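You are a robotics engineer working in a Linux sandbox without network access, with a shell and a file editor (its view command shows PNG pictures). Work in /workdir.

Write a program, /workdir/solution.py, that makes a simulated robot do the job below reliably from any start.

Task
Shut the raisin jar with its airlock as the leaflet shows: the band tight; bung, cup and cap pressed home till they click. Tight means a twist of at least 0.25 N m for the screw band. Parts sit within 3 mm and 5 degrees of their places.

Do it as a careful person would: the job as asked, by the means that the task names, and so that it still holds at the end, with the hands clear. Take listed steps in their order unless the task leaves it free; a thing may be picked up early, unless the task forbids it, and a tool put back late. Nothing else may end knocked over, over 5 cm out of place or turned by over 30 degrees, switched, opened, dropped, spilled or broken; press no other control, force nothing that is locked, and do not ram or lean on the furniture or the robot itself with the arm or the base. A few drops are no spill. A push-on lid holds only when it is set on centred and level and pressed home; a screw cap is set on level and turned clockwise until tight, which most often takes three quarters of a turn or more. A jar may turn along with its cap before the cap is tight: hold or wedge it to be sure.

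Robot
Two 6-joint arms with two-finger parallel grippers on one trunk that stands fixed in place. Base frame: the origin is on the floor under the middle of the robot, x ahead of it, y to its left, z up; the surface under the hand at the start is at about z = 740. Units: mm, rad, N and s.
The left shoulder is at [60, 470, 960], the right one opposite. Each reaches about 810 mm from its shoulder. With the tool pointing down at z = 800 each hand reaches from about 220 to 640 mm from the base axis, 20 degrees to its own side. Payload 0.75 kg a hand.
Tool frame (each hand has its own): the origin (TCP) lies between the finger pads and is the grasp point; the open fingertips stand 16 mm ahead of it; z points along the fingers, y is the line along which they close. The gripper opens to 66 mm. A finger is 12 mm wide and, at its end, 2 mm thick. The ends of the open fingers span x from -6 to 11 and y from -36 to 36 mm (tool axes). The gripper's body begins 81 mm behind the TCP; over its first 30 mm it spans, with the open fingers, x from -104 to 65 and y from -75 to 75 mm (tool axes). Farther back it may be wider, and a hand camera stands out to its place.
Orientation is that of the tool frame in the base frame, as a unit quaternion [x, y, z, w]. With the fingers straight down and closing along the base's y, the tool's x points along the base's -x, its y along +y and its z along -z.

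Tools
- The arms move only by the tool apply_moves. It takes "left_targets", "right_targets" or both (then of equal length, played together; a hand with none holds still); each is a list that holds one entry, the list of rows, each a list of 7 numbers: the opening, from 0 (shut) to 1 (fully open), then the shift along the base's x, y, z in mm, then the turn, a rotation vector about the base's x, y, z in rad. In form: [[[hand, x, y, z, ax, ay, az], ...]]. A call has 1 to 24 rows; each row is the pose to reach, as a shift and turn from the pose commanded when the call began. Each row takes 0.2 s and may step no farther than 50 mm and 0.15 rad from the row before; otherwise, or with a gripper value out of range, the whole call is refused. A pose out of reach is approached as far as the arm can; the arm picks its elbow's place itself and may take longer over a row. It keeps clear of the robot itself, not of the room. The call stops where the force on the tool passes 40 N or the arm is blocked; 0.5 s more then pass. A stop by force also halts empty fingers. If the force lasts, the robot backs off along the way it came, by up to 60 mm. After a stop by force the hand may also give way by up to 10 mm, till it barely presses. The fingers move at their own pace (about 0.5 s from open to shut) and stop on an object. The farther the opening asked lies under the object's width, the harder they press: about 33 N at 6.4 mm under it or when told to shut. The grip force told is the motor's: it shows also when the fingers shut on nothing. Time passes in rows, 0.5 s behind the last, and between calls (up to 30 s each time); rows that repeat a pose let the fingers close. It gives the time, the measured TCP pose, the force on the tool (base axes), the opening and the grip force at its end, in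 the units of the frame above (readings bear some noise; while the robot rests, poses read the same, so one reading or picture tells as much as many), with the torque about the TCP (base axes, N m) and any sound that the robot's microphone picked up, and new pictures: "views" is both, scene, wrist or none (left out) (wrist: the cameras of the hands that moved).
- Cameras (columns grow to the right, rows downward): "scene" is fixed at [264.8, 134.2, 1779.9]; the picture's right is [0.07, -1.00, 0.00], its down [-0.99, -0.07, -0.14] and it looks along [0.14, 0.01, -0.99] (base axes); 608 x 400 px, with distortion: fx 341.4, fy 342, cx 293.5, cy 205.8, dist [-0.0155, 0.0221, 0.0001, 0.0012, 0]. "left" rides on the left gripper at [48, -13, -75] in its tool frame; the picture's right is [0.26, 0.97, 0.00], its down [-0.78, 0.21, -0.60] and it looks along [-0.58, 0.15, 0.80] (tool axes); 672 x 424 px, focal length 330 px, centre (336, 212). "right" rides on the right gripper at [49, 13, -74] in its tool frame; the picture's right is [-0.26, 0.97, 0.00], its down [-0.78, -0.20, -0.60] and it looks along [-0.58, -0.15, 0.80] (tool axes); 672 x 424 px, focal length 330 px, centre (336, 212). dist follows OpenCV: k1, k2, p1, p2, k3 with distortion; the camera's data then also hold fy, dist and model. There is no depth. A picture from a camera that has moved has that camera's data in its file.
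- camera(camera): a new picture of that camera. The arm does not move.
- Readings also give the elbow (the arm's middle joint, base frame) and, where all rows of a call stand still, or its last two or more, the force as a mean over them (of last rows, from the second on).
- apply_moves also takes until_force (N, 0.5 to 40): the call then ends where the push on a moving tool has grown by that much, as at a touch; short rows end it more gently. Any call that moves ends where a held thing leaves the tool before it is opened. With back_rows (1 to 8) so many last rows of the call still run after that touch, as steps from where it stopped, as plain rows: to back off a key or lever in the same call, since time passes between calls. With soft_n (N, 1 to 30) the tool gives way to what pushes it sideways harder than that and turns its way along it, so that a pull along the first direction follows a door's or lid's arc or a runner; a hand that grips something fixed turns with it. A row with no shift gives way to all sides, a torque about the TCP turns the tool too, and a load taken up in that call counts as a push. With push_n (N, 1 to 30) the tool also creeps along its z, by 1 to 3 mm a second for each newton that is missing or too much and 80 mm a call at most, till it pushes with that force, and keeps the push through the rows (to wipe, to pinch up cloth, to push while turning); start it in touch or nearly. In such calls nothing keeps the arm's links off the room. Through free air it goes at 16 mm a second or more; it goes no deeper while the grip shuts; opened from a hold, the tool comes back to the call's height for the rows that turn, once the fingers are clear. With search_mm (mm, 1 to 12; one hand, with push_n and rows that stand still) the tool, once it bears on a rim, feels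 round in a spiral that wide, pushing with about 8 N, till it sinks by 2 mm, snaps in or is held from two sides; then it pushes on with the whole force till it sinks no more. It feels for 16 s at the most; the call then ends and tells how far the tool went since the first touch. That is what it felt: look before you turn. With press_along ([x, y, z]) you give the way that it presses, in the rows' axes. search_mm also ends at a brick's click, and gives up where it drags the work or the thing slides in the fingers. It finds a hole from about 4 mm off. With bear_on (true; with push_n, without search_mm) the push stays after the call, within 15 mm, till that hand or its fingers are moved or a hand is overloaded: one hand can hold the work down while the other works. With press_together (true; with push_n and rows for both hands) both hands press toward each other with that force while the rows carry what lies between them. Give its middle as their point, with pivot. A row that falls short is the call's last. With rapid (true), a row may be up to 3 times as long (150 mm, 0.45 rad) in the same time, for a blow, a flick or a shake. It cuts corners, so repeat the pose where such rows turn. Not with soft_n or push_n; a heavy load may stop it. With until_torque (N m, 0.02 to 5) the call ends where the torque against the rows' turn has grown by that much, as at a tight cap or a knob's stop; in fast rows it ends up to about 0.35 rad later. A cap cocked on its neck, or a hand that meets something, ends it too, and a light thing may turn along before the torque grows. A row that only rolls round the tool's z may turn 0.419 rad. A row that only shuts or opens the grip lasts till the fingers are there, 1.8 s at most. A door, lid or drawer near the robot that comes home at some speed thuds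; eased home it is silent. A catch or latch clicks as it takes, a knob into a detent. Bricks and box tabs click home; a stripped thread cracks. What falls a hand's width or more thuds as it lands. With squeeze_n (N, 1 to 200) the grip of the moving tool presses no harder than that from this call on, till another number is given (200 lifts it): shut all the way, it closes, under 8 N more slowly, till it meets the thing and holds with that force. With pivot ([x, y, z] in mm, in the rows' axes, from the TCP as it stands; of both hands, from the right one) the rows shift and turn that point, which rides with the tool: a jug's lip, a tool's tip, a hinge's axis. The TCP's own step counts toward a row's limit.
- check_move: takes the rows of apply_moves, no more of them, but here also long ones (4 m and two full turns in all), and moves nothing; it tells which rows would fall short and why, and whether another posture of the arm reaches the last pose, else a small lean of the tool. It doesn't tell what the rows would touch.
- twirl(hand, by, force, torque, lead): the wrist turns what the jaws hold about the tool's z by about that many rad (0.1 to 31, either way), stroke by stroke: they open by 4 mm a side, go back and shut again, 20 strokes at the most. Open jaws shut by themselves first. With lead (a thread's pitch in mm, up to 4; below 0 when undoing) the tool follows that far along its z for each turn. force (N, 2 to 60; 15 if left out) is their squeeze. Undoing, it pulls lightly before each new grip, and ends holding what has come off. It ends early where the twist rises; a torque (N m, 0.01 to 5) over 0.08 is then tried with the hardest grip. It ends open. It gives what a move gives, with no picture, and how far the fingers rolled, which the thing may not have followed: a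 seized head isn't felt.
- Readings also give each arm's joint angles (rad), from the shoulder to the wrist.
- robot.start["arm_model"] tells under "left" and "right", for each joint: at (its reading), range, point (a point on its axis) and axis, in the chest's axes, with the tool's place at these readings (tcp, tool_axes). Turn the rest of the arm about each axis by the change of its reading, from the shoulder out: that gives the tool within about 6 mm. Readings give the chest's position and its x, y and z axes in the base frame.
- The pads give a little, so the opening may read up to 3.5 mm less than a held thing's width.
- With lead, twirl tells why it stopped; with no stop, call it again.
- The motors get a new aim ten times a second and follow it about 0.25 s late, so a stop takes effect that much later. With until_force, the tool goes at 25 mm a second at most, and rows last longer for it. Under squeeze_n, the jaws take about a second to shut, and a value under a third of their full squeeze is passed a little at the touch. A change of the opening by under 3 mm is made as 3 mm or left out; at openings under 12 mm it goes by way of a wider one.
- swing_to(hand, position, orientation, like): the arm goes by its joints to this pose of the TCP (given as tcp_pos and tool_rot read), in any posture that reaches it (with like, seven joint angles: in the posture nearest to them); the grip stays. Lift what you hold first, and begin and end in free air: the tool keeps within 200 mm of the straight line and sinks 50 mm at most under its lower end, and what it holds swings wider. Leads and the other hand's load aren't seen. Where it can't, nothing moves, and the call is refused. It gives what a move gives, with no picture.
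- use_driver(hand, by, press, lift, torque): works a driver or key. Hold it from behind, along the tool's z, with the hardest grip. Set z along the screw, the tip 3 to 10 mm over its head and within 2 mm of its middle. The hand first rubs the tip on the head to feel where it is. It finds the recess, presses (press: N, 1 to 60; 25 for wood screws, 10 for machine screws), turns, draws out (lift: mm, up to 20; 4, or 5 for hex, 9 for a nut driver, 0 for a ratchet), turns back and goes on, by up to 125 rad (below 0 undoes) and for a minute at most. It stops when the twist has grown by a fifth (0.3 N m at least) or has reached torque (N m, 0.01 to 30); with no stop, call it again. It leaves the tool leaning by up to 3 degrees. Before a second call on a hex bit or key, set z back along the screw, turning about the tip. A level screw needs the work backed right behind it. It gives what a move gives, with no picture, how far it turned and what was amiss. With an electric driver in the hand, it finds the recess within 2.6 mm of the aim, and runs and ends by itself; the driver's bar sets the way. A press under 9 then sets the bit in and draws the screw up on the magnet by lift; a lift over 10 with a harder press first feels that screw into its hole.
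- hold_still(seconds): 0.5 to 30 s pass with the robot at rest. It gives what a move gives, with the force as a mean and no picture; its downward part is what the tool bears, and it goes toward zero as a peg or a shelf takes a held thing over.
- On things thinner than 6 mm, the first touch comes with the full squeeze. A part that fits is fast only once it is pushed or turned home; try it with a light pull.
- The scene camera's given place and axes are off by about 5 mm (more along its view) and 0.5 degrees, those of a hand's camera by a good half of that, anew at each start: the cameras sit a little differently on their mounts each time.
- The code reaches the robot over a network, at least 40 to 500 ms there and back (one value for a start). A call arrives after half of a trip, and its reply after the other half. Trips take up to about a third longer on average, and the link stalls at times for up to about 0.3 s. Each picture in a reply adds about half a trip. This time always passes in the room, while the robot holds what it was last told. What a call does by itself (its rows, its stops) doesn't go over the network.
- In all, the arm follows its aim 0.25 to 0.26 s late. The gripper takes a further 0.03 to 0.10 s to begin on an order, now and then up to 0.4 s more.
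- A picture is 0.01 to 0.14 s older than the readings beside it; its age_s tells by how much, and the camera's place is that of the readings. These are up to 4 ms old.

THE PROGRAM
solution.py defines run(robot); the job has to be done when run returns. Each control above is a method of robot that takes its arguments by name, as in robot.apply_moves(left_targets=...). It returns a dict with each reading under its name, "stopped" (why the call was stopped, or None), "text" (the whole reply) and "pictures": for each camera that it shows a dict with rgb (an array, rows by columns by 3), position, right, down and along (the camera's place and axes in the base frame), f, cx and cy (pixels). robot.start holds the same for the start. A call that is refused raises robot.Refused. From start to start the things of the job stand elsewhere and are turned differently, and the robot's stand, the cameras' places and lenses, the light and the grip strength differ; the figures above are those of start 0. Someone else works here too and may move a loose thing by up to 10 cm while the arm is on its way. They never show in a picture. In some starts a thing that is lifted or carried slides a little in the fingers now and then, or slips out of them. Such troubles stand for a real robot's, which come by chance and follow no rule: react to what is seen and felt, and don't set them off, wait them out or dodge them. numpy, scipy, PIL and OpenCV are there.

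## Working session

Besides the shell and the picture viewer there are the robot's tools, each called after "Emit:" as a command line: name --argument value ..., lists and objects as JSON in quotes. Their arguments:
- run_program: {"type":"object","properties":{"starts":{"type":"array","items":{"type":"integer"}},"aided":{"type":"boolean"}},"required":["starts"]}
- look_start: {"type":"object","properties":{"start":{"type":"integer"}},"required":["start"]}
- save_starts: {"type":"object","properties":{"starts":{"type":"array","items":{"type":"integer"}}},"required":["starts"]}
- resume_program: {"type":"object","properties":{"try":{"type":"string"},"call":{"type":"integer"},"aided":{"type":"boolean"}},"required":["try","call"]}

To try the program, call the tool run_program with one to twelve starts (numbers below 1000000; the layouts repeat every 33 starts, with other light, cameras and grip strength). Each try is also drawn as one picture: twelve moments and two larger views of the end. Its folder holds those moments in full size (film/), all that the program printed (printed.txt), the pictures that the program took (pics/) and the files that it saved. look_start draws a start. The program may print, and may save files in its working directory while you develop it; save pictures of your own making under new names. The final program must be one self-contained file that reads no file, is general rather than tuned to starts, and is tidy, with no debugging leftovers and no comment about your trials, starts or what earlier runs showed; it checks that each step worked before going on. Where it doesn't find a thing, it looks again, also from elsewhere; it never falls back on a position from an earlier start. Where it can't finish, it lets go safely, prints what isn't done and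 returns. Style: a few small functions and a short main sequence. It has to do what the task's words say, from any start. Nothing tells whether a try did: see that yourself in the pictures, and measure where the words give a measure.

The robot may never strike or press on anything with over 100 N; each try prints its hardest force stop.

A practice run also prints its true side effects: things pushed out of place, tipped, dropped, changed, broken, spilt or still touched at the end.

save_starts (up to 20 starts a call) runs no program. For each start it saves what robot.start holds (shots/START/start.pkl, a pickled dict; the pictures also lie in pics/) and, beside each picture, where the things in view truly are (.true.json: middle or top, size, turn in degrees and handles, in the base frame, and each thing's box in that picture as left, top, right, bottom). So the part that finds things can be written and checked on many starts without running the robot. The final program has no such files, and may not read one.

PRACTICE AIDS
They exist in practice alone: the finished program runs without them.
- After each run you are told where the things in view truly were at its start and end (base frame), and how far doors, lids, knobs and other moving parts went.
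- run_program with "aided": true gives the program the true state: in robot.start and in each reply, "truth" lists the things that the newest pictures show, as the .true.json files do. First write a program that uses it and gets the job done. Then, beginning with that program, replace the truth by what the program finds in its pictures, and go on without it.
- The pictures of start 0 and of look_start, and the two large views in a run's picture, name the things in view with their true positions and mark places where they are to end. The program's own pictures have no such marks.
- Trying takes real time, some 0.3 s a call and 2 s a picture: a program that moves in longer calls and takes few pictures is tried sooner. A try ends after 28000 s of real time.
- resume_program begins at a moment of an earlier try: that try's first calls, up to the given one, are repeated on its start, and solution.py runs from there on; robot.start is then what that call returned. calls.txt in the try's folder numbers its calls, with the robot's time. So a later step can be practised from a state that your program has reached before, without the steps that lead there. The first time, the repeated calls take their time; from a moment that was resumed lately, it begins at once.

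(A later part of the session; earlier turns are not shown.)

```bash
cd /workdir; cat src/i_grasp.py src/j_steps.py
```

```text
Grip = namedtuple('Grip', 'height width opening release squeeze point floor', defaults=(0, 0, 0, 0, (2, 0, 14), None))
GRIPS = {'jar': Grip(111, 53.3, 66, 66, 200), 'weight': Grip(16, 14.6, 40, 24, 20), 'seal': Grip(4.5, 7.6, 24, 15, 15, (2, -22.5, 14)),
         'disc': Grip(15, 24.9, 46, 40, 20), 'band': Grip(10, 60.2, 66, 66, 200, (0, 0, 14)), 'bung': Grip(16, 22.5, 46, 40, 10),
         'cup': Grip(48, 30, 54, 46, 15, (2, 0, 9), -16), 'bell': Grip(24, 18.5, 40, 26, 15), 'cap': Grip(6, 37, 60, 54, 15),
         'block': Grip(13, 47.5, 66, 60, 20)}
BY_RIM = {**GRIPS, 'weight': Grip(5.5, 40.8, 60, 60, 20), 'seal': GRIPS['seal']._replace(width=5.3), 'disc': Grip(7.6, 53, 66, 66, 20),
          'bell': GRIPS['bell']._replace(height=15)}
BY_MOUTH, BY_STEM = GRIPS['cup']._replace(height=66), Grip(10, 10.8, 26, 26, 15, (2.6, 0, 11), -16)
Grasp = namedtuple('Grasp', 'hand grip rot held')
SPINS = np.radians(np.arange(0, 360, 15))


def shape_of(bench, name):
    return jar_shape(bench.mounted) if name == 'jar' else part_shape(name)


def grip_point(hand, grip):
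    return grip.point * np.array([1, -hand.mirror, 1])


def grip_at(hand, grip, pose, R, up=UP):
    """Where the TCP has to be to grip a part so. Leaning fingers reach farther round a standing part; by a lying one they stay off the table."""
    p = pose.pos + grip.height * pose.axis - R @ grip_point(hand, grip)
    if grip.floor is None:
        lean = R[:, 2] - (R[:, 2] @ pose.axis) * pose.axis
        return p + 7 * lean + 4.5 * np.linalg.norm(lean) * pose.axis
    tips = np.array([(x, y * (grip.opening / 2 + 2.6), 16) for x in (-2.2, 7.5) for y in (-1, 1)]) @ R.T + p
    return p + up * max(0, grip.floor + 3 - ((tips - pose.pos) @ up).min())


def squared(hand, grip, pose):
    """The pose, in the tool's frame, that a part takes when the fingers shut on it."""
    gripped, axis = pose.pos + grip.height * pose.axis, unit(pose.axis * [1, 0, 1])
    gripped[1] = grip_point(hand, grip)[1]
    return Pose(gripped - grip.height * axis, axis)


def hover_at(hand, grip, pose, R):
    """Where the TCP has to be for the camera to have a good view of a part."""
    return pose.pos + (grip.height - 5) * pose.axis - R @ (grip_point(hand, grip) + [-8, 0, 52])


def tool_turns(name, pose):
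    """The grips and turns of the tool that could take a part: (how awkward, grip, turn)."""
    tilts = np.radians([0, 8, 16, 24, 32, 39, 45, 50, 55, -8, -16, -24])
    if fallen(name, pose):
        grip = BY_RIM[name]._replace(release=BY_RIM[name].opening, floor=TABLE - pose.pos[2])
        spins = SPINS if pose.axis[2] < -.95 else heading_of(pose.axis) + np.array([0, np.pi])
        return [(abs(tilt), grip, tool_rot(spin, tilt)) for tilt in (*tilts, -.55, -.68) for spin in spins]
    if name != 'cup':
        return [(6 * abs(tilt) * (1 + (tilt < 0)), GRIPS[name], tool_rot(spin, tilt)) for tilt in tilts for spin in SPINS]
    heading, turns = heading_of(pose.axis), []
    for R in (tool_rot(heading + flip + skew, tilt) for tilt in tilts for flip in (0, np.pi) for skew in (0, -.26, .26)):
        lean, skew = R[:, 2] @ pose.axis, R[:, 1] @ pose.axis
        for roll in np.arange(-6, 7) * .15:
            awkward, rolled = 4 * abs(lean) + 5 * max(0, lean) + 4 * abs(roll) + 10 * abs(skew), turn(roll * pose.axis) @ R
            if abs(roll) < .5:
                turns += [(awkward + 30 * roll ** 2 + extra, grip, rolled) for extra, grip in ((0, GRIPS['cup']), (4, BY_MOUTH))]
            if lean > -.15:
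                turns.append((awkward + 6, BY_STEM, rolled))
    return turns


def grasps(bench, name):
    """The ways to take a part off the table, the easiest first, and those that have failed later."""
    pose, posts, queue = bench.things[name], bench.posts(name), []
    for awkward, grip, R in tool_turns(name, pose):
        for hand in bench.hands:
            if distance(hand.side, pose.pos + grip.height * pose.axis - (HAND + 10) * R[:, 2]) < 630:
                heappush(queue, (awkward + .008 * distance(hand.side, bench.things['jar'].pos), len(queue), Grasp(hand, grip, R, None)))
    while queue:
        cost, i, (hand, grip, R, held) = heappop(queue)
        if held:
            yield Grasp(hand, grip, R, held)
            continue
        p = grip_at(hand, grip, pose, R)
        cost += pose_cost(hand.side, p, R, grip.opening, posts, least=9 if bench.wary and name == 'cup' else 3)
        failures = sum(np.trace(g.rot.T @ R) > 2.85 for g in bench.tried if g.hand is hand)
        cost += sum(g.grip == grip for g in bench.tried if g.hand is hand) + (np.inf if failures > 1 and fallen(name, pose) else 2.5 * failures)
        if cost < np.inf and (cost := cost + pose_cost(hand.side, hover_at(hand, grip, pose, R), R, grip.opening, posts, 15) / 2) < np.inf:
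            heappush(queue, (cost, i, Grasp(hand, grip, R, squared(hand, grip, Pose(R.T @ (pose.pos - p), R.T @ pose.axis)))))


def kinds(grasps):
    """The first grasp of each kind: by one hand, with one grip and one lean."""
    seen = set()
    for grasp in grasps:
        kind = grasp.hand.side, grasp.grip, *grasp.held.axis.round(1)
        if kind not in seen:
            seen.add(kind)
            yield grasp


def best_spin(hand, held, R, target, width, posts, above=30):
    """The tool's best turn about the vertical for bringing the held part to the target, or None."""
    turns = [rz(spin) @ R for spin in SPINS]
    costs = [pose_cost(hand.side, target - R @ held.pos, R, width, posts, above) for R in turns]
    return turns[np.argmin(costs)] if min(costs) < np.inf else None


def may_lie(name, known, upset):
    """The poses in which a part may lie at its known place, if it has been upset or not."""
    tilt, heading = tilt_of(known.axis), heading_of(known.axis)
    ways = [(tilt, heading)]
    if name == 'cup':
        ways = [(tilt, heading + flip + off) for flip in (0, np.pi) for off in (-.2, 0, .2)]
    elif upset:
        ways += [(np.radians(tilt), heading) for tilt in RESTS[name] for heading in (SPINS if tilt % 180 else [0])]
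    return [touching(name, centre(name, known), *way) for way in ways]


def right_way(view, name, pose):
    """The pose of the cap or the bell, whose ends look alike, but that the open one shows dark within its rim."""
    _, radius, low, high = PARTS[name].tubes[0]
    facing, turned = pose.axis @ unit(view.eye - pose.pos), Pose(pose.pos + (low + high) * pose.axis, -pose.axis, pose.quality)
    rim, inside = (view.at(view.log, view.project(ring(pose, radius - wall, high if facing > 0 else low))) for wall in (1.5, 5.5))
    return turned if abs(facing) > .2 and (np.median(rim - inside) > .15) == (facing > 0) else pose


def sight(bench, hand, name):
    """The part's pose as the hand's camera sees it near its known place."""
    view, known, shape, wide = bench.look(hand), bench.things[name], shape_of(bench, name), name != 'cup' and PARTS[name].radius > 19
    for off, upset in ((13, 13, 6), name in bench.upset or len(bench.tried) > 2), ((22, 22, 11), False), ((16, 16, 7), bench.stirred_at(name)):
        poses = [fit(view, shape, hand.expect(guess), off, [.055 if wide else .03] * 2 + [.06]) for guess in may_lie(name, known, upset)]
        scores = [(pose.quality - .05) * len(outline(view, shape, pose)[0]) * (1 if pose.axis @ known.axis > .9 else .85) for pose in poses]
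        if (pose := poses[np.argmax(scores)]).quality > .3:
            break
    if pose.quality < .22 or pose.axis @ known.axis < .9 and not shows(view, name, pose):
        bench.misses[name].append(centre(name, known))
        bench.things[name], bench.lost = known._replace(quality=1), {name} if len(bench.misses[name]) > 1 else set()
        raise Setback(f'the {name} is not where it seemed to be')
    if name in ('bell', 'cap'):
        pose = right_way(view, name, pose)
    if pose.axis @ known.axis < .9:
        pose = hand.expect(pose, -1)
        bench.things[name] = resting(name, centre(name, pose), pose.axis)._replace(quality=2)
        raise Setback(f'the {name} lies another way')
    hand.learn(pose, known, middle(name), 10 if name == 'cup' or fallen(name, pose) else 4, .008 if wide and not fallen(name, pose) else .5)
    return pose


def check(hand, name, shape, pose, off):
    """See a thing again that was seen a moment ago."""
    pose = fit(hand.look(), shape, pose, off, .02)
    if pose.quality < .16:
        raise Setback(f'the {name} is no longer there')
    return pose


def reach_for(bench, hand, name, grip, pose, R, back):
    """Bring the open fingers round the part from so far back, and give its pose as last seen."""
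    shape = shape_of(bench, name)
    for _ in range(3):
        hand.settle(grip_at(hand, grip, pose, R, hand.up) + back, R, 1.2, 2)
        pose = check(hand, name, shape, pose, 4)
        error = grip_at(hand, grip, pose, hand.rot, hand.up) - hand.pos
        if np.linalg.norm(np.cross(error, unit(back))) < 1.8:
            break
    left = hand.advance(error, 6)
    if left > 2.5 and hand.advance(left * unit(error) + 3 * hand.up, 6) > 2.5:
        raise Setback(f'the fingers met something by the {name}')
    return check(hand, name, shape, pose, 1.5)


def holds(hand, grip):
    return abs(hand.width - grip.width) < 4


def shut_on(hand, name, grip):
    hand.jaws(0, squeeze_n=grip.squeeze)
    if not holds(hand, grip):
        hand.jaws(grip.opening)
        raise Setback(f'the fingers missed the {name}')


def take(bench, name, grasp, pose, R, back):
    hand, grip = grasp.hand, grasp.grip
    pose = hand.local(reach_for(bench, hand, name, grip, pose, R, back))
    shut_on(hand, name, grip)
    hand.held, hand.grasp = (name, squared(hand, grip, pose)), grasp


def pick(bench, name, grasp):
    """Take hold of a part that is on the table."""
    hand, grip, known = grasp.hand, grasp.grip, bench.things[name]
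    hand.jaws(grip.opening)
    over, R = raised(hand.side, *hand.told(hover_at(hand, grip, known, grasp.rot), grasp.rot), most=.16)
    travel(hand, over, R, bench.posts())
    hand.settle(over, R, 3, 1)
    bench.tried.append(grasp)
    pose = sight(bench, hand, name)
    R = between(UP, hand.up) @ grasp.rot
    if grip.floor is not None:
        R = between(between(UP, hand.up) @ known.axis, pose.axis) @ R
    R = raised(hand.side, grip_at(hand, grip, pose, R, hand.up), R, most=.16)[1]
    take(bench, name, grasp, pose, R, hand.up * (24 if name == 'band' else 13) if grip.floor is None else -26 * R[:, 2])


def lower(hand, depth):
    """Go straight down by so much, or till the hand meets something."""
    hand.advance(-hand.up * depth)


def let_go(hand):
    hand.jaws(hand.grasp.grip.release)
    hand.held = None
    hand.shift(hand.up * 60)


def carry(bench, hand, p, R):
    """Lift the held part and take the tool to this pose."""
    name = hand.held[0]
    hand.shift(hand.up * 45)
    travel(hand, p, R, bench.posts(name))
    hand.settle(p, R, 3, 1)
    if not holds(hand, hand.grasp.grip):
        raise Setback(f'the {name} slipped out of the fingers')


def handy_places(bench, name, site):
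    """Free places for a part, clear of the jar's way to its site and in easy reach from there, the handiest first."""
    places, side = table_grid((200, 640), (-400, 400), 20), min(SHOULDER, key=lambda side: distance(side, site))
    radius, way = PARTS[name].radius, np.linalg.norm(places - centre(name, bench.things[name]), axis=1)
    room, lane = bench.room(places, [name]) - radius, from_line(places, bench.things['jar'].pos, site) - radius
    cost = way + 4 * np.maximum(distance(side, places) - 550, 0) + 10 * np.maximum(35 - room, 0) + 5 * np.maximum(115 - lane, 0)
    if fallen(name, bench.things[name]):
        cost += 10 * np.maximum(70 - room, 0) + 5 * np.maximum(400 - places[:, 0], 0)
    good = (room > 15) & (lane > 75) & (way > 50) & (distance(side, places) > 280)
    return places[good][np.argsort(cost[good])]


def landing(bench, name, grasp, places, tilt):
    """The first of the places where a part held so can be put down with this tilt: (the tool's turn, the part's position) or None."""
    lean = np.arctan2(grasp.held.axis[0], -grasp.held.axis[2])
    lean, posts = np.copysign(tilt, lean) - lean, bench.posts(name)
    held = Pose(grasp.held.pos + middle(name) * grasp.held.axis)
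    for place in places[distance(grasp.hand.side, places) < 580 + 200 * abs(np.sin(lean))][:40 * (-.75 < lean < 1)]:
        pose = touching(name, place, tilt, 0)
        place = pose.pos + middle(name) * pose.axis
        R = best_spin(grasp.hand, held, tool_rot(0, lean), place, grasp.grip.release, posts)
        if R is not None:
            return R, place - middle(name) * R @ grasp.held.axis


def put_down(bench, hand, R, target):
    """Set the held part on the table, with the tool turned so."""
    name, held = hand.held
    pose = Pose(target, R @ held.axis)
    carry(bench, hand, *hand.told(target + 25 * UP - R @ held.pos, R))
    lower(hand, 50)
    bench.things[name] = resting(name, centre(name, pose), pose.axis)._replace(quality=2)
    let_go(hand)


def slide(bench, name, grasp, place):
    """Move a thing to a place without turning it."""
    hand, way = grasp.hand, place - bench.things[name].pos
    pick(bench, name, grasp)
    for by in hand.up * 38, between(UP, hand.up) @ way, hand.up * -15:
        hand.shift(by, 8)
    lower(hand, 50)
    bench.things[name] = Pose(place)
    let_go(hand)


def hold_for(bench, name, place, holds):
    """The first of these grasps by which a thing can be slid to the place, or None."""
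    return next((g for g in holds if pose_cost(g.hand.side, place - g.rot @ g.held.pos, g.rot, JAWS, bench.posts(name)) < np.inf), None)


def make_way(bench, name, site):
    """Move what keeps the hands from a part. The block may only go a little way, and only once."""
    for other in set(bench.loose()) - {name, 'jar', 'block'}:
        if any(grasps(bench.supposing(bench.mounted, **{other: np.zeros(3)}), name)) and any(grasps(bench, other)):
            return set_aside(bench, other, site)
    places, holds = bench.things['block'].pos + circle(38, n=8), list(kinds(grasps(bench, 'block')))
    for place in [] if bench.nudged else places[bench.room(places, ['block']) > 32]:
        if (grasp := hold_for(bench, 'block', place, holds)) and any(grasps(bench.supposing(bench.mounted, block=place), name)):
            slide(bench, 'block', grasp, place)
            bench.nudged = True
            return
    if not bench.wary:
        bench.things[name] = bench.things[name]._replace(quality=min(1, bench.things[name].quality))
    bench.wary = False
    raise Setback(f'the {name} cannot be reached')


def set_aside(bench, name, site):
    """Move a part to a handy place. One that has fallen over is turned upright, or as far that way as can be in one go."""
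    places, holds, tilts = handy_places(bench, name, site), grasps(bench, name), [tilt_of(bench.things[name].axis)]
    if not any(grasps(bench, name)):
        return make_way(bench, name, site)
    if fallen(name, bench.things[name]):
< truncated lines 296-320 >
...0, distance(s, at) - 585) for s in SHOULDER], 0)
        cost += in_way[name] * (100 if name == 'block' else 2.5) + (name != 'block') * np.clip(lean / 100, 0, 2) ** 2 / 2
        in_way[name][0] = False
    cost[0] = 0 if near[0] < 555 else 100
    holds, fixed, best = list(kinds(grasps(bench, 'jar'))), {n for n in parts - {'block'} if not any(grasps(bench, n))}, (100,)
    for i in np.argsort(cost)[:40]:
        if cost[i] >= best[0]:
            break
        grasp = hold_for(bench, 'jar', places[i], holds)
        lane = {name for name in parts if in_way[name][i]}
        if (grasp or i == 0) and not lane & fixed:
            stuck = blocked(bench, places[i]) - lane
            best = min(best, (cost[i] + 2.5 * len(stuck) + 15 * len(stuck & fixed), i, grasp, sorted(lane | stuck - fixed)))
    if len(best) == 1:
        raise Setback('the jar cannot be brought into reach')
    return places[best[1]], best[2] if best[1] else None, best[3]


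def bring_jar(bench):
    """Move the jar and the parts round it, as far as need be."""
    site, grasp, in_way = jar_site(bench)
    if in_way:
        set_aside(bench, in_way[0], site)
    elif grasp:
        slide(bench, 'jar', grasp, site)
    else:
        bench.site = site


AT_FIRST = [((14, 14, 7), .04), ((22, 22, 14), .05)]


def see_held(hand, view, slack):
    """The held part's pose. It can slide and turn between the fingers, by about `slack` mm or more."""
    name, held = hand.held
    bounds = [((s, .25 * s + .6, s), (.02 + .005 * s, .015 + .014 * s, .025)) for s in (1, 4, 9) if s >= slack]
    pose = fit_wider(view, part_shape(name), hand.world(held), bounds, max(.3, .8 * held.quality), hand.rot)
    if pose.quality < .13:
        raise Setback(f'the {name} has shifted in the fingers')
    hand.held, view.solids = (name, hand.local(pose)), [(PARTS[name].tubes, pose)]
    return pose


def see_both(bench, hand, jar, first=False):
    """The held part and the jar by it, from one picture."""
    view, bounds = hand.look(), [((8, 8, 6), .02) if 'seal' in bench.mounted else ((12, 12, 9), .03)]
    pose, jar = see_held(hand, view, 4 if first else 1), fit_wider(view, jar_shape(bench.mounted), jar, AT_FIRST if first else bounds, .3)
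    if jar.quality < (.19 if first else .14):
        raise Setback('the jar is not where it was')
    return pose, jar


def beside(bench, hand, R):
    """Hold the part beside the jar's mouth, in line with its axis, and see where the jar stands."""
    name, top, jar = hand.held[0], top_of(bench.mounted), bench.things['jar']
    for look, clear in enumerate((28, 14, 14)):
        held = hand.held[1]
        R = between(R @ held.axis, jar.axis) @ R
        asides = [-30 * unit(R[:, 2] * [1, 1, 0])] if name == 'cup' else [R[:, 1] * (aside * hand.mirror + held.pos[1]) for aside in (52, -52)]
        target = max(jar.pos + (top + clear) * jar.axis + asides, key=lambda target: min(.42, ik(hand.side, target - R @ held.pos, R)[2]))
        if look:
            hand.settle(target - R @ held.pos, R, 2, 1)
        else:
            p, R = hand.told(target - R @ held.pos, R)
            carry(bench, hand, p, R)
            jar = hand.expect(jar)
        pose, jar = see_both(bench, hand, jar, not look)
        hand.learn(jar, bench.things['jar'], 115, 5, .008)
        if np.linalg.norm(np.cross(pose.axis, jar.axis)) < .022:
            break
    return jar, R


ENTER = dict(weight=92, seal=112, disc=115, band=112, bung=127, cup=132, bell=189, cap=200)
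PLAY = dict(weight=12, seal=16, disc=12, band=9, bung=5, cup=6, bell=8, cap=4)


def insert(bench, hand, R):
    """Bring the held part over the jar, line it up by sight and lower it into its seat."""
    name, above = hand.held[0], top_of(bench.mounted) + 8
    for each in bench.hands:
        each.clicked = False
    jar, R = beside(bench, hand, R)
    for attempt in range(12):
        aside = rz(2.4 * attempt)[:, 0] * .55 * max(0, attempt - 1) ** .5
        for look in range(4):
            R = between(R @ hand.held[1].axis, jar.axis) @ R
            hand.settle(jar.pos + above * jar.axis + aside - R @ hand.held[1].pos, R, .7, 3)
            pose, jar = see_both(bench, hand, jar)
            error = jar.pos + ENTER[name] * jar.axis + aside - pose.pos
            if np.linalg.norm(np.cross(error, jar.axis)) < 1:
                break
        hand.advance(error - jar.axis * (name != 'bell') * 7)
        if hand.clicked:
            return
        pose, jar = see_both(bench, hand, jar)
        if (pose.pos - jar.pos) @ jar.axis - ENTER[name] < PLAY[name]:
            return
        hand.shift(hand.up * 25)
    raise Setback(f'the {name} does not go in')


def press(hand, forces):
    """Push straight down, harder each time, till something snaps in."""
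    (p, R), start, before = hand.aim, hand.pos, hand.clicked
    for force in forces:
        here = p + hand.up * ((hand.pos - start) @ hand.up)
        hand.follow([hand.pressing(here, R, -force * hand.up)], step=2.5)
        if hand.clicked and not before:
            break
    hand.follow([(p + hand.up * ((hand.pos - start) @ hand.up + 7), R)], step=5)


def way_to_jar(bench, name):
    """A grasp by which a part can be taken and stood upright on the jar, and the tool's turn there; or None."""
    seat, posts = bench.things['jar'].pos + UP * (ENTER[name] + 15 * (name == 'weight')), bench.posts('jar')
    for grasp in kinds(grasps(bench, name)):
        if grasp.grip is not BY_STEM and grasp.held.axis[0] > dict(cup=0, bell=-.3, cap=-.3).get(name, -.55):
            upright, far = between(grasp.rot @ grasp.held.axis, UP) @ grasp.rot, seat + 12 * rz(bearing(grasp.hand.side, seat))[:, 0]
            R = best_spin(grasp.hand, grasp.held, upright, far, grasp.grip.release, posts + [*(far - seat)[:2], 0, 0], 50)
            if R is not None:
                return grasp, R


def put_on(bench, hand, R):
    name = hand.held[0]
    insert(bench, hand, R)
    if name == 'band':
        press(hand, (10,))
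    let_go(hand)
    bench.mounted.append(name)


def mount(bench, name):
    """Take a part from the table and put it in its place on the jar."""
    way = not fallen(name, bench.things[name]) and way_to_jar(bench, name)
    if not way:
        return set_aside(bench, name, bench.things['jar'].pos)
    pick(bench, name, way[0])
    put_on(bench, way[0].hand, way[1])


def look_down(bench, name, roll=0.):
    """See the jar's topmost part from straight above, the fingers open: the part's pose and the tool's turn."""
    hand, part, known = bench.screwer, PARTS[name], bench.things['jar']
    over, R = raised(hand.side, *hand.told(known.pos + (top_of(bench.mounted) + 46) * UP, tool_rot(bearing(hand.side, known.pos)) @ rz(roll)))
    hand.jaws(JAWS)
    if np.linalg.norm(hand.pos - over) > 60:
        travel(hand, over, R, bench.posts())
    hand.follow(sweep(hand.side, hand.aim, (over + UP * 15, R)))
    hand.settle(over, R, 3, 1)
    view, jar, bounds = bench.look(hand), hand.expect(known), [((14, 14, 7), .06), ((12, 12, 5), .16), ((22, 22, 10), .05)]
    if name in ('weight', 'cup', 'bell', 'cap'):
        jar, bounds = fit_wider(view, jar_shape(bench.mounted), jar, AT_FIRST, .3), [(2, .02), (5, .08)]
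    pose = fit_wider(view, part_shape(name), Pose(jar.pos + part.seat * jar.axis, jar.axis), bounds, .44 if name in ('seal', 'disc', 'cap') else .33)
    if pose.quality < .2 or not shows(view, name, pose):
        bench.doubt(name)
        raise Setback(f'the {name} is not to be seen on the jar')
    bench.things['jar'] = Pose(centre(name, hand.expect(pose, -1)))
    return pose, R


def see_seated(bench, name):
    """Make sure that a part which only has to lie in its place does so."""
    look_down(bench, name)
    return True


def reseat(bench, name, pose, R):
    """Lift a part that lies askew on the jar by its high side, and put it in again."""
    hand, grip = bench.screwer, GRIPS[name]
    pose, R = look_down(bench, name, max(np.linspace(-2.6, 2.6, 14), key=lambda roll: hand.mirror * (R @ rz(roll))[:, 1] @ (pose.axis - hand.up)))
    hand.jaws(grip.opening)
    take(bench, name, Grasp(hand, grip, R, None), pose, R, 20 * hand.up)
    bench.mounted.remove(name)
    put_on(bench, hand, R)


def true_up(bench, name):
    """Centre the seal or the disc by shutting the fingers round it and the jar's neck, which is as wide, from two sides."""
    hand = bench.screwer
    pose, R = look_down(bench, name)
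    for _ in range(2):
        reach_for(bench, hand, name, Grip(110 - PARTS[name].seat, point=(0, 0, 14)), pose, R, 26 * hand.up)
        for roll in (0, 1.57):
            hand.follow([(hand.aim[0], R @ rz(roll))])
            hand.jaws(0, squeeze_n=12)
            hand.jaws(JAWS)
        hand.shift(hand.up * 45)
        pose, R = look_down(bench, name)
        if np.linalg.norm(np.cross(pose.axis, hand.up)) < .045:
            return True
    reseat(bench, name, pose, R)


def stroke(hand):
    """Turn the gripped band clockwise, pressing the jar on the table: how far it went, and whether it is tight."""
    (p, R), start = hand.aim, hand.pos
    p1, R1 = hand.pressing(p, R, -21 * hand.up)
    hand.follow([(p1, R1)], step=3)
    for turned in np.arange(1, 10) * .6:
        hand.follow([(p1 - hand.up * .6 * turned, R1 @ rz(turned))])
        sunk, twist = (start - hand.pos) @ hand.up, hand.twist
        if twist > .42 or sunk > 10:
            break
    hand.follow([(p + hand.up * (7 - sunk), R @ rz(turned - .03))], step=5)
    return turned, twist > .42 and sunk < 13


def screw(bench, name):
    """Turn the band till it is tight, and still is when gripped anew."""
    hand = bench.screwer
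    for attempt in range(14):
        band, R = look_down(bench, name, -2.7 + .1 * (attempt % 3))
        hand.learn(band, bench.things['jar'], 0, 1000, .008)
        reach_for(bench, hand, name, GRIPS[name]._replace(height=12), band, between(-R[:, 2], hand.up) @ R, 24 * hand.up)
        shut_on(hand, name, GRIPS[name])
        turned, tight = stroke(hand)
        hand.jaws(JAWS)
        hand.shift(hand.up * 55)
        if tight and turned < 1:
            return True
    raise Setback('the band does not get tight')


def press_home(bench, name):
    """Press the topmost part down with the fingertips till it clicks."""
    hand, top = bench.screwer, PARTS[name].tubes[-1][3]
    pose, R = look_down(bench, name)
    hand.jaws(dict(bung=14, cup=16, cap=18)[name], squeeze_n=200)
    reach_for(bench, hand, name, Grip(top + 4, point=(2.6, 0, 16)), pose, R, 6 * hand.up)
    lower(hand, 14)
    press(hand, (8, 13, 18) if bench.clicked else (8, 13, 18, 22, 26, 29, 32))
    hand.shift(hand.up * 40)
    if not bench.clicked:
        raise Setback(f'the {name} does not click')
    return True


def look_around(bench, names):
    """Look for things with the hands' cameras, from two places each."""
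    for hand in bench.hands:
        for x, heading in ((300, .5), (470, 1.4)):
            travel(hand, np.array([x, -230. * hand.mirror, 1010]), tool_rot(heading * hand.mirror), bench.posts())
            for width in 0, JAWS:
                hand.jaws(width)
                view = bench.look(hand)
                for name in names:
                    known, pose = bench.things[name], bench.seek(view, name, .7)
                    if pose.quality > known.quality:
                        bench.things[name] = known._replace(quality=pose.quality) if known.quality > .25 and apart(name, known, pose) < 40 else pose
        bench.park()
    bench.lost = set()


def found(bench, name):
    if lost := bench.lost | ({name} if bench.things[name].quality < .25 else set()):
        look_around(bench, lost)
    return bench.things[name].quality > .17 / (1 + bench.doubted.count(name))


def clear_away(bench):
    """Put back what a setback has left in a hand, and take the hands out of the way."""
    for hand in bench.hands:
        if hand.held and not holds(hand, hand.grasp.grip):
            name, held = hand.held
            hand.held, bench.things[name] = None, resting(name, centre(name, hand.expect(hand.world(held), -1)), UP)
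            bench.upset.add(name)
            if name != 'jar' and np.linalg.norm(centre(name, bench.things[name]) - bench.things['jar'].pos) < 35:
                bench.mounted.append(name)
        elif hand.held and hand.held[0] in ('jar', 'block'):
            lower(hand, 50)
            let_go(hand)
        elif hand.held:
            put_down(bench, hand, hand.grasp.rot, bench.things[hand.held[0]].pos)
        if not hand.opening:
            hand.jaws(hand.width + 10)
        if hand.pos[2] < TABLE + 50:
            hand.shift(-30 * hand.rot[:, 2])
    bench.park()
    return True


def get_ready(bench):
    """Check the hands' cameras, take the arms out of the scene camera's way, and find the things."""
    eye = np.array(bench.robot.start['pictures']['scene']['position'])
    for hand in bench.hands:
        for roll in (0, .4, -.4):
            hand.swing(hand.rest[0], hand.rest[1] @ rz(roll))
            if hand.calibrate():
                break
        rests = [hand.aside(*way) for way in ((.35, 256), (.75, 256), (1.15, 256), (1.55, 256), (1.2, 560), (1.55, 560), (1.9, 440))]
        hand.rest = rests[np.argmin([hiding(hand.side, *rest, eye) + .004 * i for i, rest in enumerate(rests)])]
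    bench.park()
    bench.survey()
    if unsure := [name for name in PARTS if bench.things[name].quality < (.25 if name in ('jar', 'band') else .48)]:
        look_around(bench, unsure)
    return True


FINISH = dict(weight=see_seated, seal=true_up, disc=true_up, band=screw, bung=press_home, cup=press_home, bell=see_seated, cap=press_home)


def work_on(bench, name):
    """Look at the table and do the next thing that this part needs. True when it is on the jar and fast."""
    clear_away(bench)
    bench.survey()
    if not found(bench, 'jar'):
        raise Setback('the jar is not to be found')
    if name in bench.mounted:
        return FINISH[name](bench, name)
    if 'band' not in bench.mounted and (bench.site is None or np.linalg.norm(bench.site - bench.things['jar'].pos) > 30):
        bring_jar(bench)
    elif found(bench, name):
        mount(bench, name)
    else:
        bench.mounted.append(name)
        raise Setback(f'the {name} is not on the table')
    bench.tried, bench.wary = [], True


def persist(step, bench, *names):
    """Repeat a step till it is done, or has gone wrong too often."""
    setbacks = 0
    for _ in range(24):
        try:
            if step(bench, *names):
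                return True
        except (Setback, bench.robot.Refused) as why:
            print(why)
            setbacks += 1
            if setbacks > 7:
                break
    return False


def run(robot):
    bench, undone = Bench(robot), list(FINISH)
    persist(get_ready, bench)
    while undone and persist(work_on, bench, undone[0]):
        undone.pop(0)
    persist(clear_away, bench)
    if undone:
        print('Not done:', ', '.join(undone))
```

```bash
cd /workdir; cat src/a_motion.py src/b_parts.py src/c_view.py src/d_find.py
```

```text
from collections import namedtuple
from copy import copy
from functools import cached_property
from heapq import heappop, heappush

import cv2
import numpy as np
from scipy.linalg import block_diag
from scipy.spatial import cKDTree
from scipy.spatial.transform import Rotation as Rot

UP = np.array([0., 0, 1])
TABLE = 740.
SHOULDER = {'left': np.array([60., 470, 960]), 'right': np.array([60., -470, 960])}
UPPER, FORE, HAND = np.hypot(60, 300), 300., 200.
JAWS = 66.


class Setback(Exception):
    """A step didn't work, and has to be begun again."""


def unit(v):
    v = np.asarray(v, float)
    return v / np.maximum(np.linalg.norm(v, axis=-1, keepdims=True), 1e-9)


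def turn(vector):
    return Rot.from_rotvec(vector).as_matrix()


def rotvec(R):
    return Rot.from_matrix(R).as_rotvec()


def rz(a):
    c, s = np.cos(a), np.sin(a)
    return np.array([[c, -s, 0], [s, c, 0], [0, 0, 1]])


def ry(a):
    c, s = np.cos(a), np.sin(a)
    return np.array([[c, 0, s], [0, 1, 0], [-s, 0, c]])


def between(a, b):
    """The shortest rotation that takes direction a to direction b."""
    return turn(unit(np.cross(a, b)) * np.arccos(np.clip(a @ b, -1, 1)))


def tool_rot(heading, tilt=0.):
    """Fingers down, leaning out along the heading by tilt, with the camera behind them."""
    return rz(heading) @ ry(np.pi - tilt)


def bearing(side, p):
    return np.arctan2(p[1] - SHOULDER[side][1], p[0] - SHOULDER[side][0])


def fk(side, q):
    fore = rz(q[0]) @ ry(q[1] + q[2])
    R = fore @ rz(q[3]) @ ry(q[4]) @ rz(q[5])
    return SHOULDER[side] + UPPER * (rz(q[0]) @ ry(q[1]))[:, 2] + FORE * fore[:, 2] + HAND * R[:, 2], R


def ik(side, p, R):
    w = p - HAND * R[:, 2] - SHOULDER[side]
    bend = np.arccos(np.clip((w @ w - UPPER ** 2 - FORE ** 2) / (2 * UPPER * FORE), -1, 1))
    waist = np.arctan2(w[1], w[0])
    lift = np.arctan2(np.hypot(w[0], w[1]), w[2]) - np.arctan2(FORE * np.sin(bend), UPPER + FORE * np.cos(bend))
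    M = (rz(waist) @ ry(lift + bend)).T @ R
    s = 1 if M[0, 2] >= 0 else -1
    return np.array([waist, lift, bend, np.arctan2(s * M[1, 2], s * M[0, 2]),
                     s * np.arccos(np.clip(M[2, 2], -1, 1)), np.arctan2(s * M[2, 1], -s * M[2, 0])])


def jacobian(side, p, R):
    """How each joint (columns) shifts and turns the tool in this pose."""
    q = ik(side, p, R)
    p, R = fk(side, q)
    return np.array([np.r_[p1 - p, rotvec(R1 @ R.T)] for p1, R1 in (fk(side, q + 1e-4 * e) for e in np.eye(6))]).T * 1e4


class Arm:
    """One arm. `pos` and `rot` are read from it, `aim` is the pose it was last told to take."""
    RUN_UP = np.array([.018, .038, .025, .022, -.022, .022])
    USUAL_LAG = np.array([-.005, .008, .006, -.003, .003, -.003])
    STIFFNESS = np.array([150e3, 216e3, 200e3, 60e3, 89e3, 20e3])

    def __init__(self, robot, side):
        self.robot, self.side, self.opening, self.lag, self.clicked = robot, side, 1., self.USUAL_LAG, False
        self.mirror = -1 if side == 'left' else 1
        self.note(robot.start)
        self.aim, self.adrift, self.settled = (self.pos, self.rot), True, self.pos

    def note(self, reply):
        self.pos = np.array(reply[self.side + '_tcp_pos'])
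        self.rot = Rot.from_quat(reply[self.side + '_tool_rot']).as_matrix()
        self.width = reply[self.side + '_gripper_width']
        self.twist = -self.rot[:, 2] @ reply[self.side + '_torque']
        self.clicked |= any(sound in str(reply.get('heard')) for sound in ('snap', 'click'))
        return reply

    def play(self, poses, **how):
        p0, R0 = self.aim
        rows = [[self.opening, *map(float, p - p0), *map(float, rotvec(R @ R0.T))] for p, R in poses]
        reply = self.note(self.robot.apply_moves(**{self.side + '_targets': [rows]}, **how))
        if np.linalg.norm(self.pos - poses[-1][0]) > 60:
            reply['stopped'] = reply['stopped'] or 'the arm fell short'
        self.aim = (self.pos, self.rot) if reply['stopped'] else poses[-1]
        self.adrift = self.adrift or bool(reply['stopped'])
        return reply

    def follow(self, poses, step=40.):
        path = [self.aim]
        for p, R in poses:
            p0, R0 = path[-1]
            swing = rotvec(R @ R0.T)
            n = int(max(np.linalg.norm(p - p0) / step, np.linalg.norm(swing) / .14)) + 1
            path += [(p0 + (p - p0) * i / n, turn(swing * i / n) @ R0) for i in range(1, n + 1)]
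        for i in range(1, len(path), 24):
            if why := self.play(path[i:i + 24])['stopped']:
                raise Setback(why.split(';')[0])

    def shift(self, by, step=12.):
        self.follow([(self.aim[0] + by, self.aim[1])], step)

    def advance(self, by, give=4.5):
        """Move so far in short steps, or till the hand falls behind its aim by `give` mm, as at a touch. Gives the way left."""
        goal, way, lead = self.pos + by, unit(by), self.aim[0] - self.pos
        while True:
            left, lag = (goal - self.pos) @ way, (self.aim[0] - self.pos - lead) @ way
            if left < .8:
                return 0.
            if lag > give:
                self.shift((1 - lag) * way)
                return left
            self.shift(min(left, give + 1.5 - lag) * way + .5 * (goal - self.pos - left * way), 3.5)

    def jaws(self, width, **how):
        self.opening = float(np.clip(width / JAWS, 0, 1))
        self.play([self.aim], **how)

    def swing(self, p, R):
        q = ik(self.side, p, R) * [self.mirror, 1, 1, self.mirror, 1, self.mirror] + np.array([0, -1, 1, 0, 0, 0]) * np.arctan2(60, 300)
        reply = self.note(self.robot.swing_to(hand=self.side, position=p.tolist(), orientation=Rot.from_matrix(R).as_quat().tolist(), like=np.insert(q, 2, 0).tolist()))
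        self.aim, self.adrift = (self.pos, self.rot) if reply['stopped'] else (p, R), bool(reply['stopped'])
        if reply['stopped']:
            raise Setback(reply['stopped'].split(';')[0])

    def settle(self, p, R, within=.8, tries=3):
        """Come down to a pose with every joint running the same way each time, so that its friction cancels."""
        for _ in range(tries):
            q = ik(self.side, p, R) - self.lag
            if self.adrift:
                self.swing(*fk(self.side, q - self.RUN_UP))
            self.follow([fk(self.side, q - share * self.RUN_UP) for share in (1, 1, .6, .3, .1, 0)])
            lag = np.clip(ik(self.side, self.pos, self.rot) - q, self.USUAL_LAG - .03, self.USUAL_LAG + .03)
            self.lag = self.lag + (lag - self.lag) * (.5 if np.linalg.norm(p - self.settled) < 25 else .9)
            self.settled = p
            if np.linalg.norm((p - self.pos) * [1, 1, .3]) < within:
                break

    def pressing(self, p, R, force):
        """The aim with which the soft joints push with this force when the tool is held at p, R."""
        return fk(self.side, ik(self.side, p, R) + force @ jacobian(self.side, p, R)[:3] / self.STIFFNESS)


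Pose = namedtuple('Pose', 'pos axis quality', defaults=(UP, 0.))
Shape = namedtuple('Shape', 'tubes rings domes', defaults=([], []))
Part = namedtuple('Part', 'radius height colour patches tubes seat gloss', defaults=([], 0., .25))
PARTS = {
    'jar': Part(40, 100, (-.64, .02, .09), [(28, 80), (30, 40)]),
    'weight': Part(21, 23, (-.12, -.32, .12), [(8, 11), (16, 10)], [(0, 20.8, .5, 10.4), (0, 7.8, 11, 22.5)], 92),
    'seal': Part(27, 9, (-.29, .41, -.3), [(23, 8)], [(19.4, 22.1, .7, 6), (19.1, 26.7, 6, 9.3)], 112),
    'disc': Part(27, 14, (.18, -.08, .16), [(17, 9), (23, 8)], [(8.6, 18.5, .6, 6), (8, 26.9, 6.1, 9.1), (9.1, 13, 9.2, 21.1)], 115),
    'band': Part(31, 21, (-.3, .06, -.36), [(25.5, 20), (27, 12)], [(28, 30.4, -.3, 18), (19.8, 30.1, 17.8, 21)], 106.5, .42),
    'bung': Part(13, 19, (-.87, -.07, .17), [(8, 15), (5, 8)], [(4.3, 7.7, 1.2, 10.5), (5.5, 12.9, 10.7, 19.3)], 126.5),
    'cup': Part(44, 28, (.04, -.125, .2), [(9, 16)], [(0, 4.1, 1.2, 15), (0, 7.4, 15, 22), (0, 15.9, 28.2, 50.1), (13.4, 15.9, 51, 76)], 131),
    'bell': Part(10, 30, (-.28, -.66, .55), [(5, 24), (5, 10)], [(0, 9.6, .4, 29.5)], 173),
    'cap': Part(19.5, 12, (-.5, .78, .13), [(6, 11), (14, 9)], [(0, 19.2, .3, 11.8)], 198.5),
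    'block': Part(24, 20, (-.5, .16, -.05), [(10, 20), (19, 12)], [(4.1, 23.9, .4, 20)])}
RESTS = dict(weight=(0, 90, 138, 180), seal=(0, 180), disc=(0, 140, 180), band=(0, 90, 180), bung=(0, 62, 180), cup=(90,),
             bell=(0, 90, 180), cap=(0, 90, 180), jar=(0,), block=(0,))
GLASS = [[(40.3, 40), (40.4, 84), (38, 90.5), (34.2, 98.3)], [(37.4, 40), (37.6, 83), (31, 96.5)]]


def part_shape(name):
    return Shape(PARTS[name].tubes)


def jar_shape(mounted):
    """The jar with the parts that are on it."""
    tubes = [(ri, ro, lo + PARTS[n].seat, hi + PARTS[n].seat) for n in mounted if n not in ('weight', 'bell') for ri, ro, lo, hi in PARTS[n].tubes]
    mouth, raisins = [(23.2, 118, 1.9)], [(12.9, 92, np.pi), (15.8, 91.5, np.pi)]
    return Shape(tubes, [] if tubes else mouth if mounted else mouth + raisins, GLASS)


class View:
    """One picture and the camera that took it."""

    def __init__(self, picture):
        self.rgb, self.f, self.mid = picture['rgb'], picture['f'], np.array([picture['cx'], picture['cy']]) - .5
        if 'dist' in picture:
            lens = [np.array([[self.f, 0, self.mid[0]], [0, fy, self.mid[1]], [0, 0, 1]]) for fy in (picture['fy'], self.f)]
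            self.rgb = cv2.undistort(self.rgb, lens[0], np.array(picture['dist']), None, lens[1])
        self.axes = Rot.from_matrix([picture['right'], picture['down'], picture['along']]).as_matrix()
        self.eye = np.array(picture['position'])
        self.log = cv2.GaussianBlur(np.log(self.rgb.astype(np.float32) + 20), (0, 0), .8)
        self.open = np.zeros(self.rgb.shape[:2], np.uint8)
        self.open[4:-4, 4:-4] = 1
        self.solids = []

    @cached_property
    def edge_maps(self):
        """How clear an edge lies at each open pixel, for twelve directions across it."""
        gx, gy = cv2.Sobel(self.log, -1, 1, 0, scale=1 / 8), cv2.Sobel(self.log, -1, 0, 1, scale=1 / 8)
        c, s = (cv2.GaussianBlur(g.sum(2), (0, 0), .8) for g in (gx * gx - gy * gy, 2 * gx * gy))
        e = np.sqrt(np.maximum([c * np.float32(np.cos(a)) + s * np.float32(np.sin(a)) for a in np.arange(12) * np.pi / 6], 0))
        return e / (e + .03) * self.open

    def project(self, P):
        q = (P - self.eye) @ self.axes.T
        return q[..., :2] / np.maximum(q[..., 2:], 1) * self.f + self.mid

    def ray(self, pixel):
        return unit(np.r_[(pixel - self.mid) / self.f, 1] @ self.axes)

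    def at(self, image, pixels):
        u = np.clip(np.rint(pixels), 0, np.array(image.shape[1::-1]) - 1).astype(int)
        return image[u[..., 1], u[..., 0]]

    def cover(self, P):
        hull = cv2.convexHull(np.int32(self.project(P)))
        cv2.fillConvexPoly(self.open, hull, 0)
        cv2.polylines(self.open, [hull], True, 0, 7)

    def tint(self, places):
        """Work out each pixel's brightness, redness and blueness against the table's, as it shows at these places."""
        pixels = self.project(places)
        seen = self.at(self.open, pixels) > 0
        d = self.log - np.median(self.at(self.log, pixels)[seen] if seen.sum() > 20 else self.log[self.open > 0], 0)
        self.tints = np.dstack([d.mean(2), d[..., 0] - d[..., 1], d[..., 2] - d[..., 1]])
        return self


def table_grid(xs, ys, step):
    x, y = np.meshgrid(np.arange(*xs, step), np.arange(*ys, step))
    return np.stack([x, y, np.full(x.shape, TABLE)], -1).reshape(-1, 3)


def circle(r, z=0., n=16):
    a = np.linspace(0, 2 * np.pi, n, endpoint=False)
    return np.c_[r * np.cos(a), r * np.sin(a), np.full(n, z)]


def ring(pose, r, z):
    """A circle round a thing's axis."""
    return pose.pos + circle(r, z) @ between(UP, pose.axis).T


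def likeness(tints, colour, gloss, loose=1.):
    """How well tints match a colour whose brightness varies by `gloss`."""
    spread = np.r_[gloss, loose * (.04 + .17 * np.abs(colour[1:]) + .05 * np.hypot(*colour[1:]))]
    return np.exp(-.5 * (((tints - colour) / spread) ** 2).sum(-1))


def bare(tints):
    """How much each pixel looks like the bare table, lit or in shade."""
    return likeness(tints, np.zeros(3), .5)


def shows(view, name, pose):
    """Whether the top of a part in this pose has the part's colour. The cup has none."""
    inner, outer, _, top = PARTS[name].tubes[-1]
    pixels = view.project(ring(pose, (inner + outer) / 2, top))
    return name == 'cup' or likeness(view.at(view.tints, pixels), PARTS[name].colour, .6, 1.7) @ view.at(view.open, pixels) > .5 * view.at(view.open, pixels).sum()


def spot(view, part, places, weights, on_jar=False):
    """Which of these places on the table looks most like the part: (score, its middle's place, its stem's heading)."""
    cup = part is PARTS['cup']
    like, table = likeness(view.tints, part.colour, part.gloss) * view.open, np.where(view.open, bare(view.tints), .5)
    seen = lambda image, offsets: view.at(image, view.project(places[:, None] + offsets)).mean(1)
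    inside, best = np.vstack([circle(r, z) for r, z in part.patches]), (0., places[0], 0.)
    weights = weights * seen(view.open, [UP * part.height / 2])
    likely = np.argsort(-weights * seen(like, inside) * (1 - seen(like, circle(part.radius + 12, part.height / 2, 8))) ** 2)[:3000]
    places, weights = places[likely], weights[likely]
    if on_jar:
        dark = likeness(view.tints, PARTS['jar'].colour, .3, 1.6)
        weights = weights * (1 - seen(table, circle(33, 70))) * np.minimum(1, 2.5 * seen(dark, circle(35, 70)))
    rays = unit(places - view.eye)
    for heading in np.radians(np.arange(0, 360, 12)) if cup else [0.]:
        rings = [circle(part.radius + gap) for gap in (3.5, 8)]
        if cup:
            inside, rings = CUP_INSIDE @ rz(heading).T, [(CUP_AROUND * grow) @ rz(heading).T for grow in (1, 1.2)]
        away = rays @ unit(rings[0]).T
        near, far = (ring + UP * (part.height * (unit(rays * [1, 1, 0]) @ unit(ring).T > .1) + 3 * away)[..., None] for ring in rings)
        score = weights * seen(like, inside) * (1 - seen(like, near)) ** 2 * (1 - seen(like, far)) * (.1 + seen(table, far))
        if score.max() > best[0]:
            best = score.max(), places[score.argmax()], heading
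    return best


CUP_INSIDE = np.array([(x, y, 16) for x in (-19, -8, 8, 19) for y in (-11, 0, 11)] + [(x, 0, 16) for x in (29, 35, 41, 47)])
CUP_AROUND = np.array([(x, s * y, 0) for x, y in ((-28, 5), (-28, 13), (-19, 20), (-4, 20), (9, 20), (22, 20), (35, 13), (46, 10), (57, 3)) for s in (-1, 1)])
```

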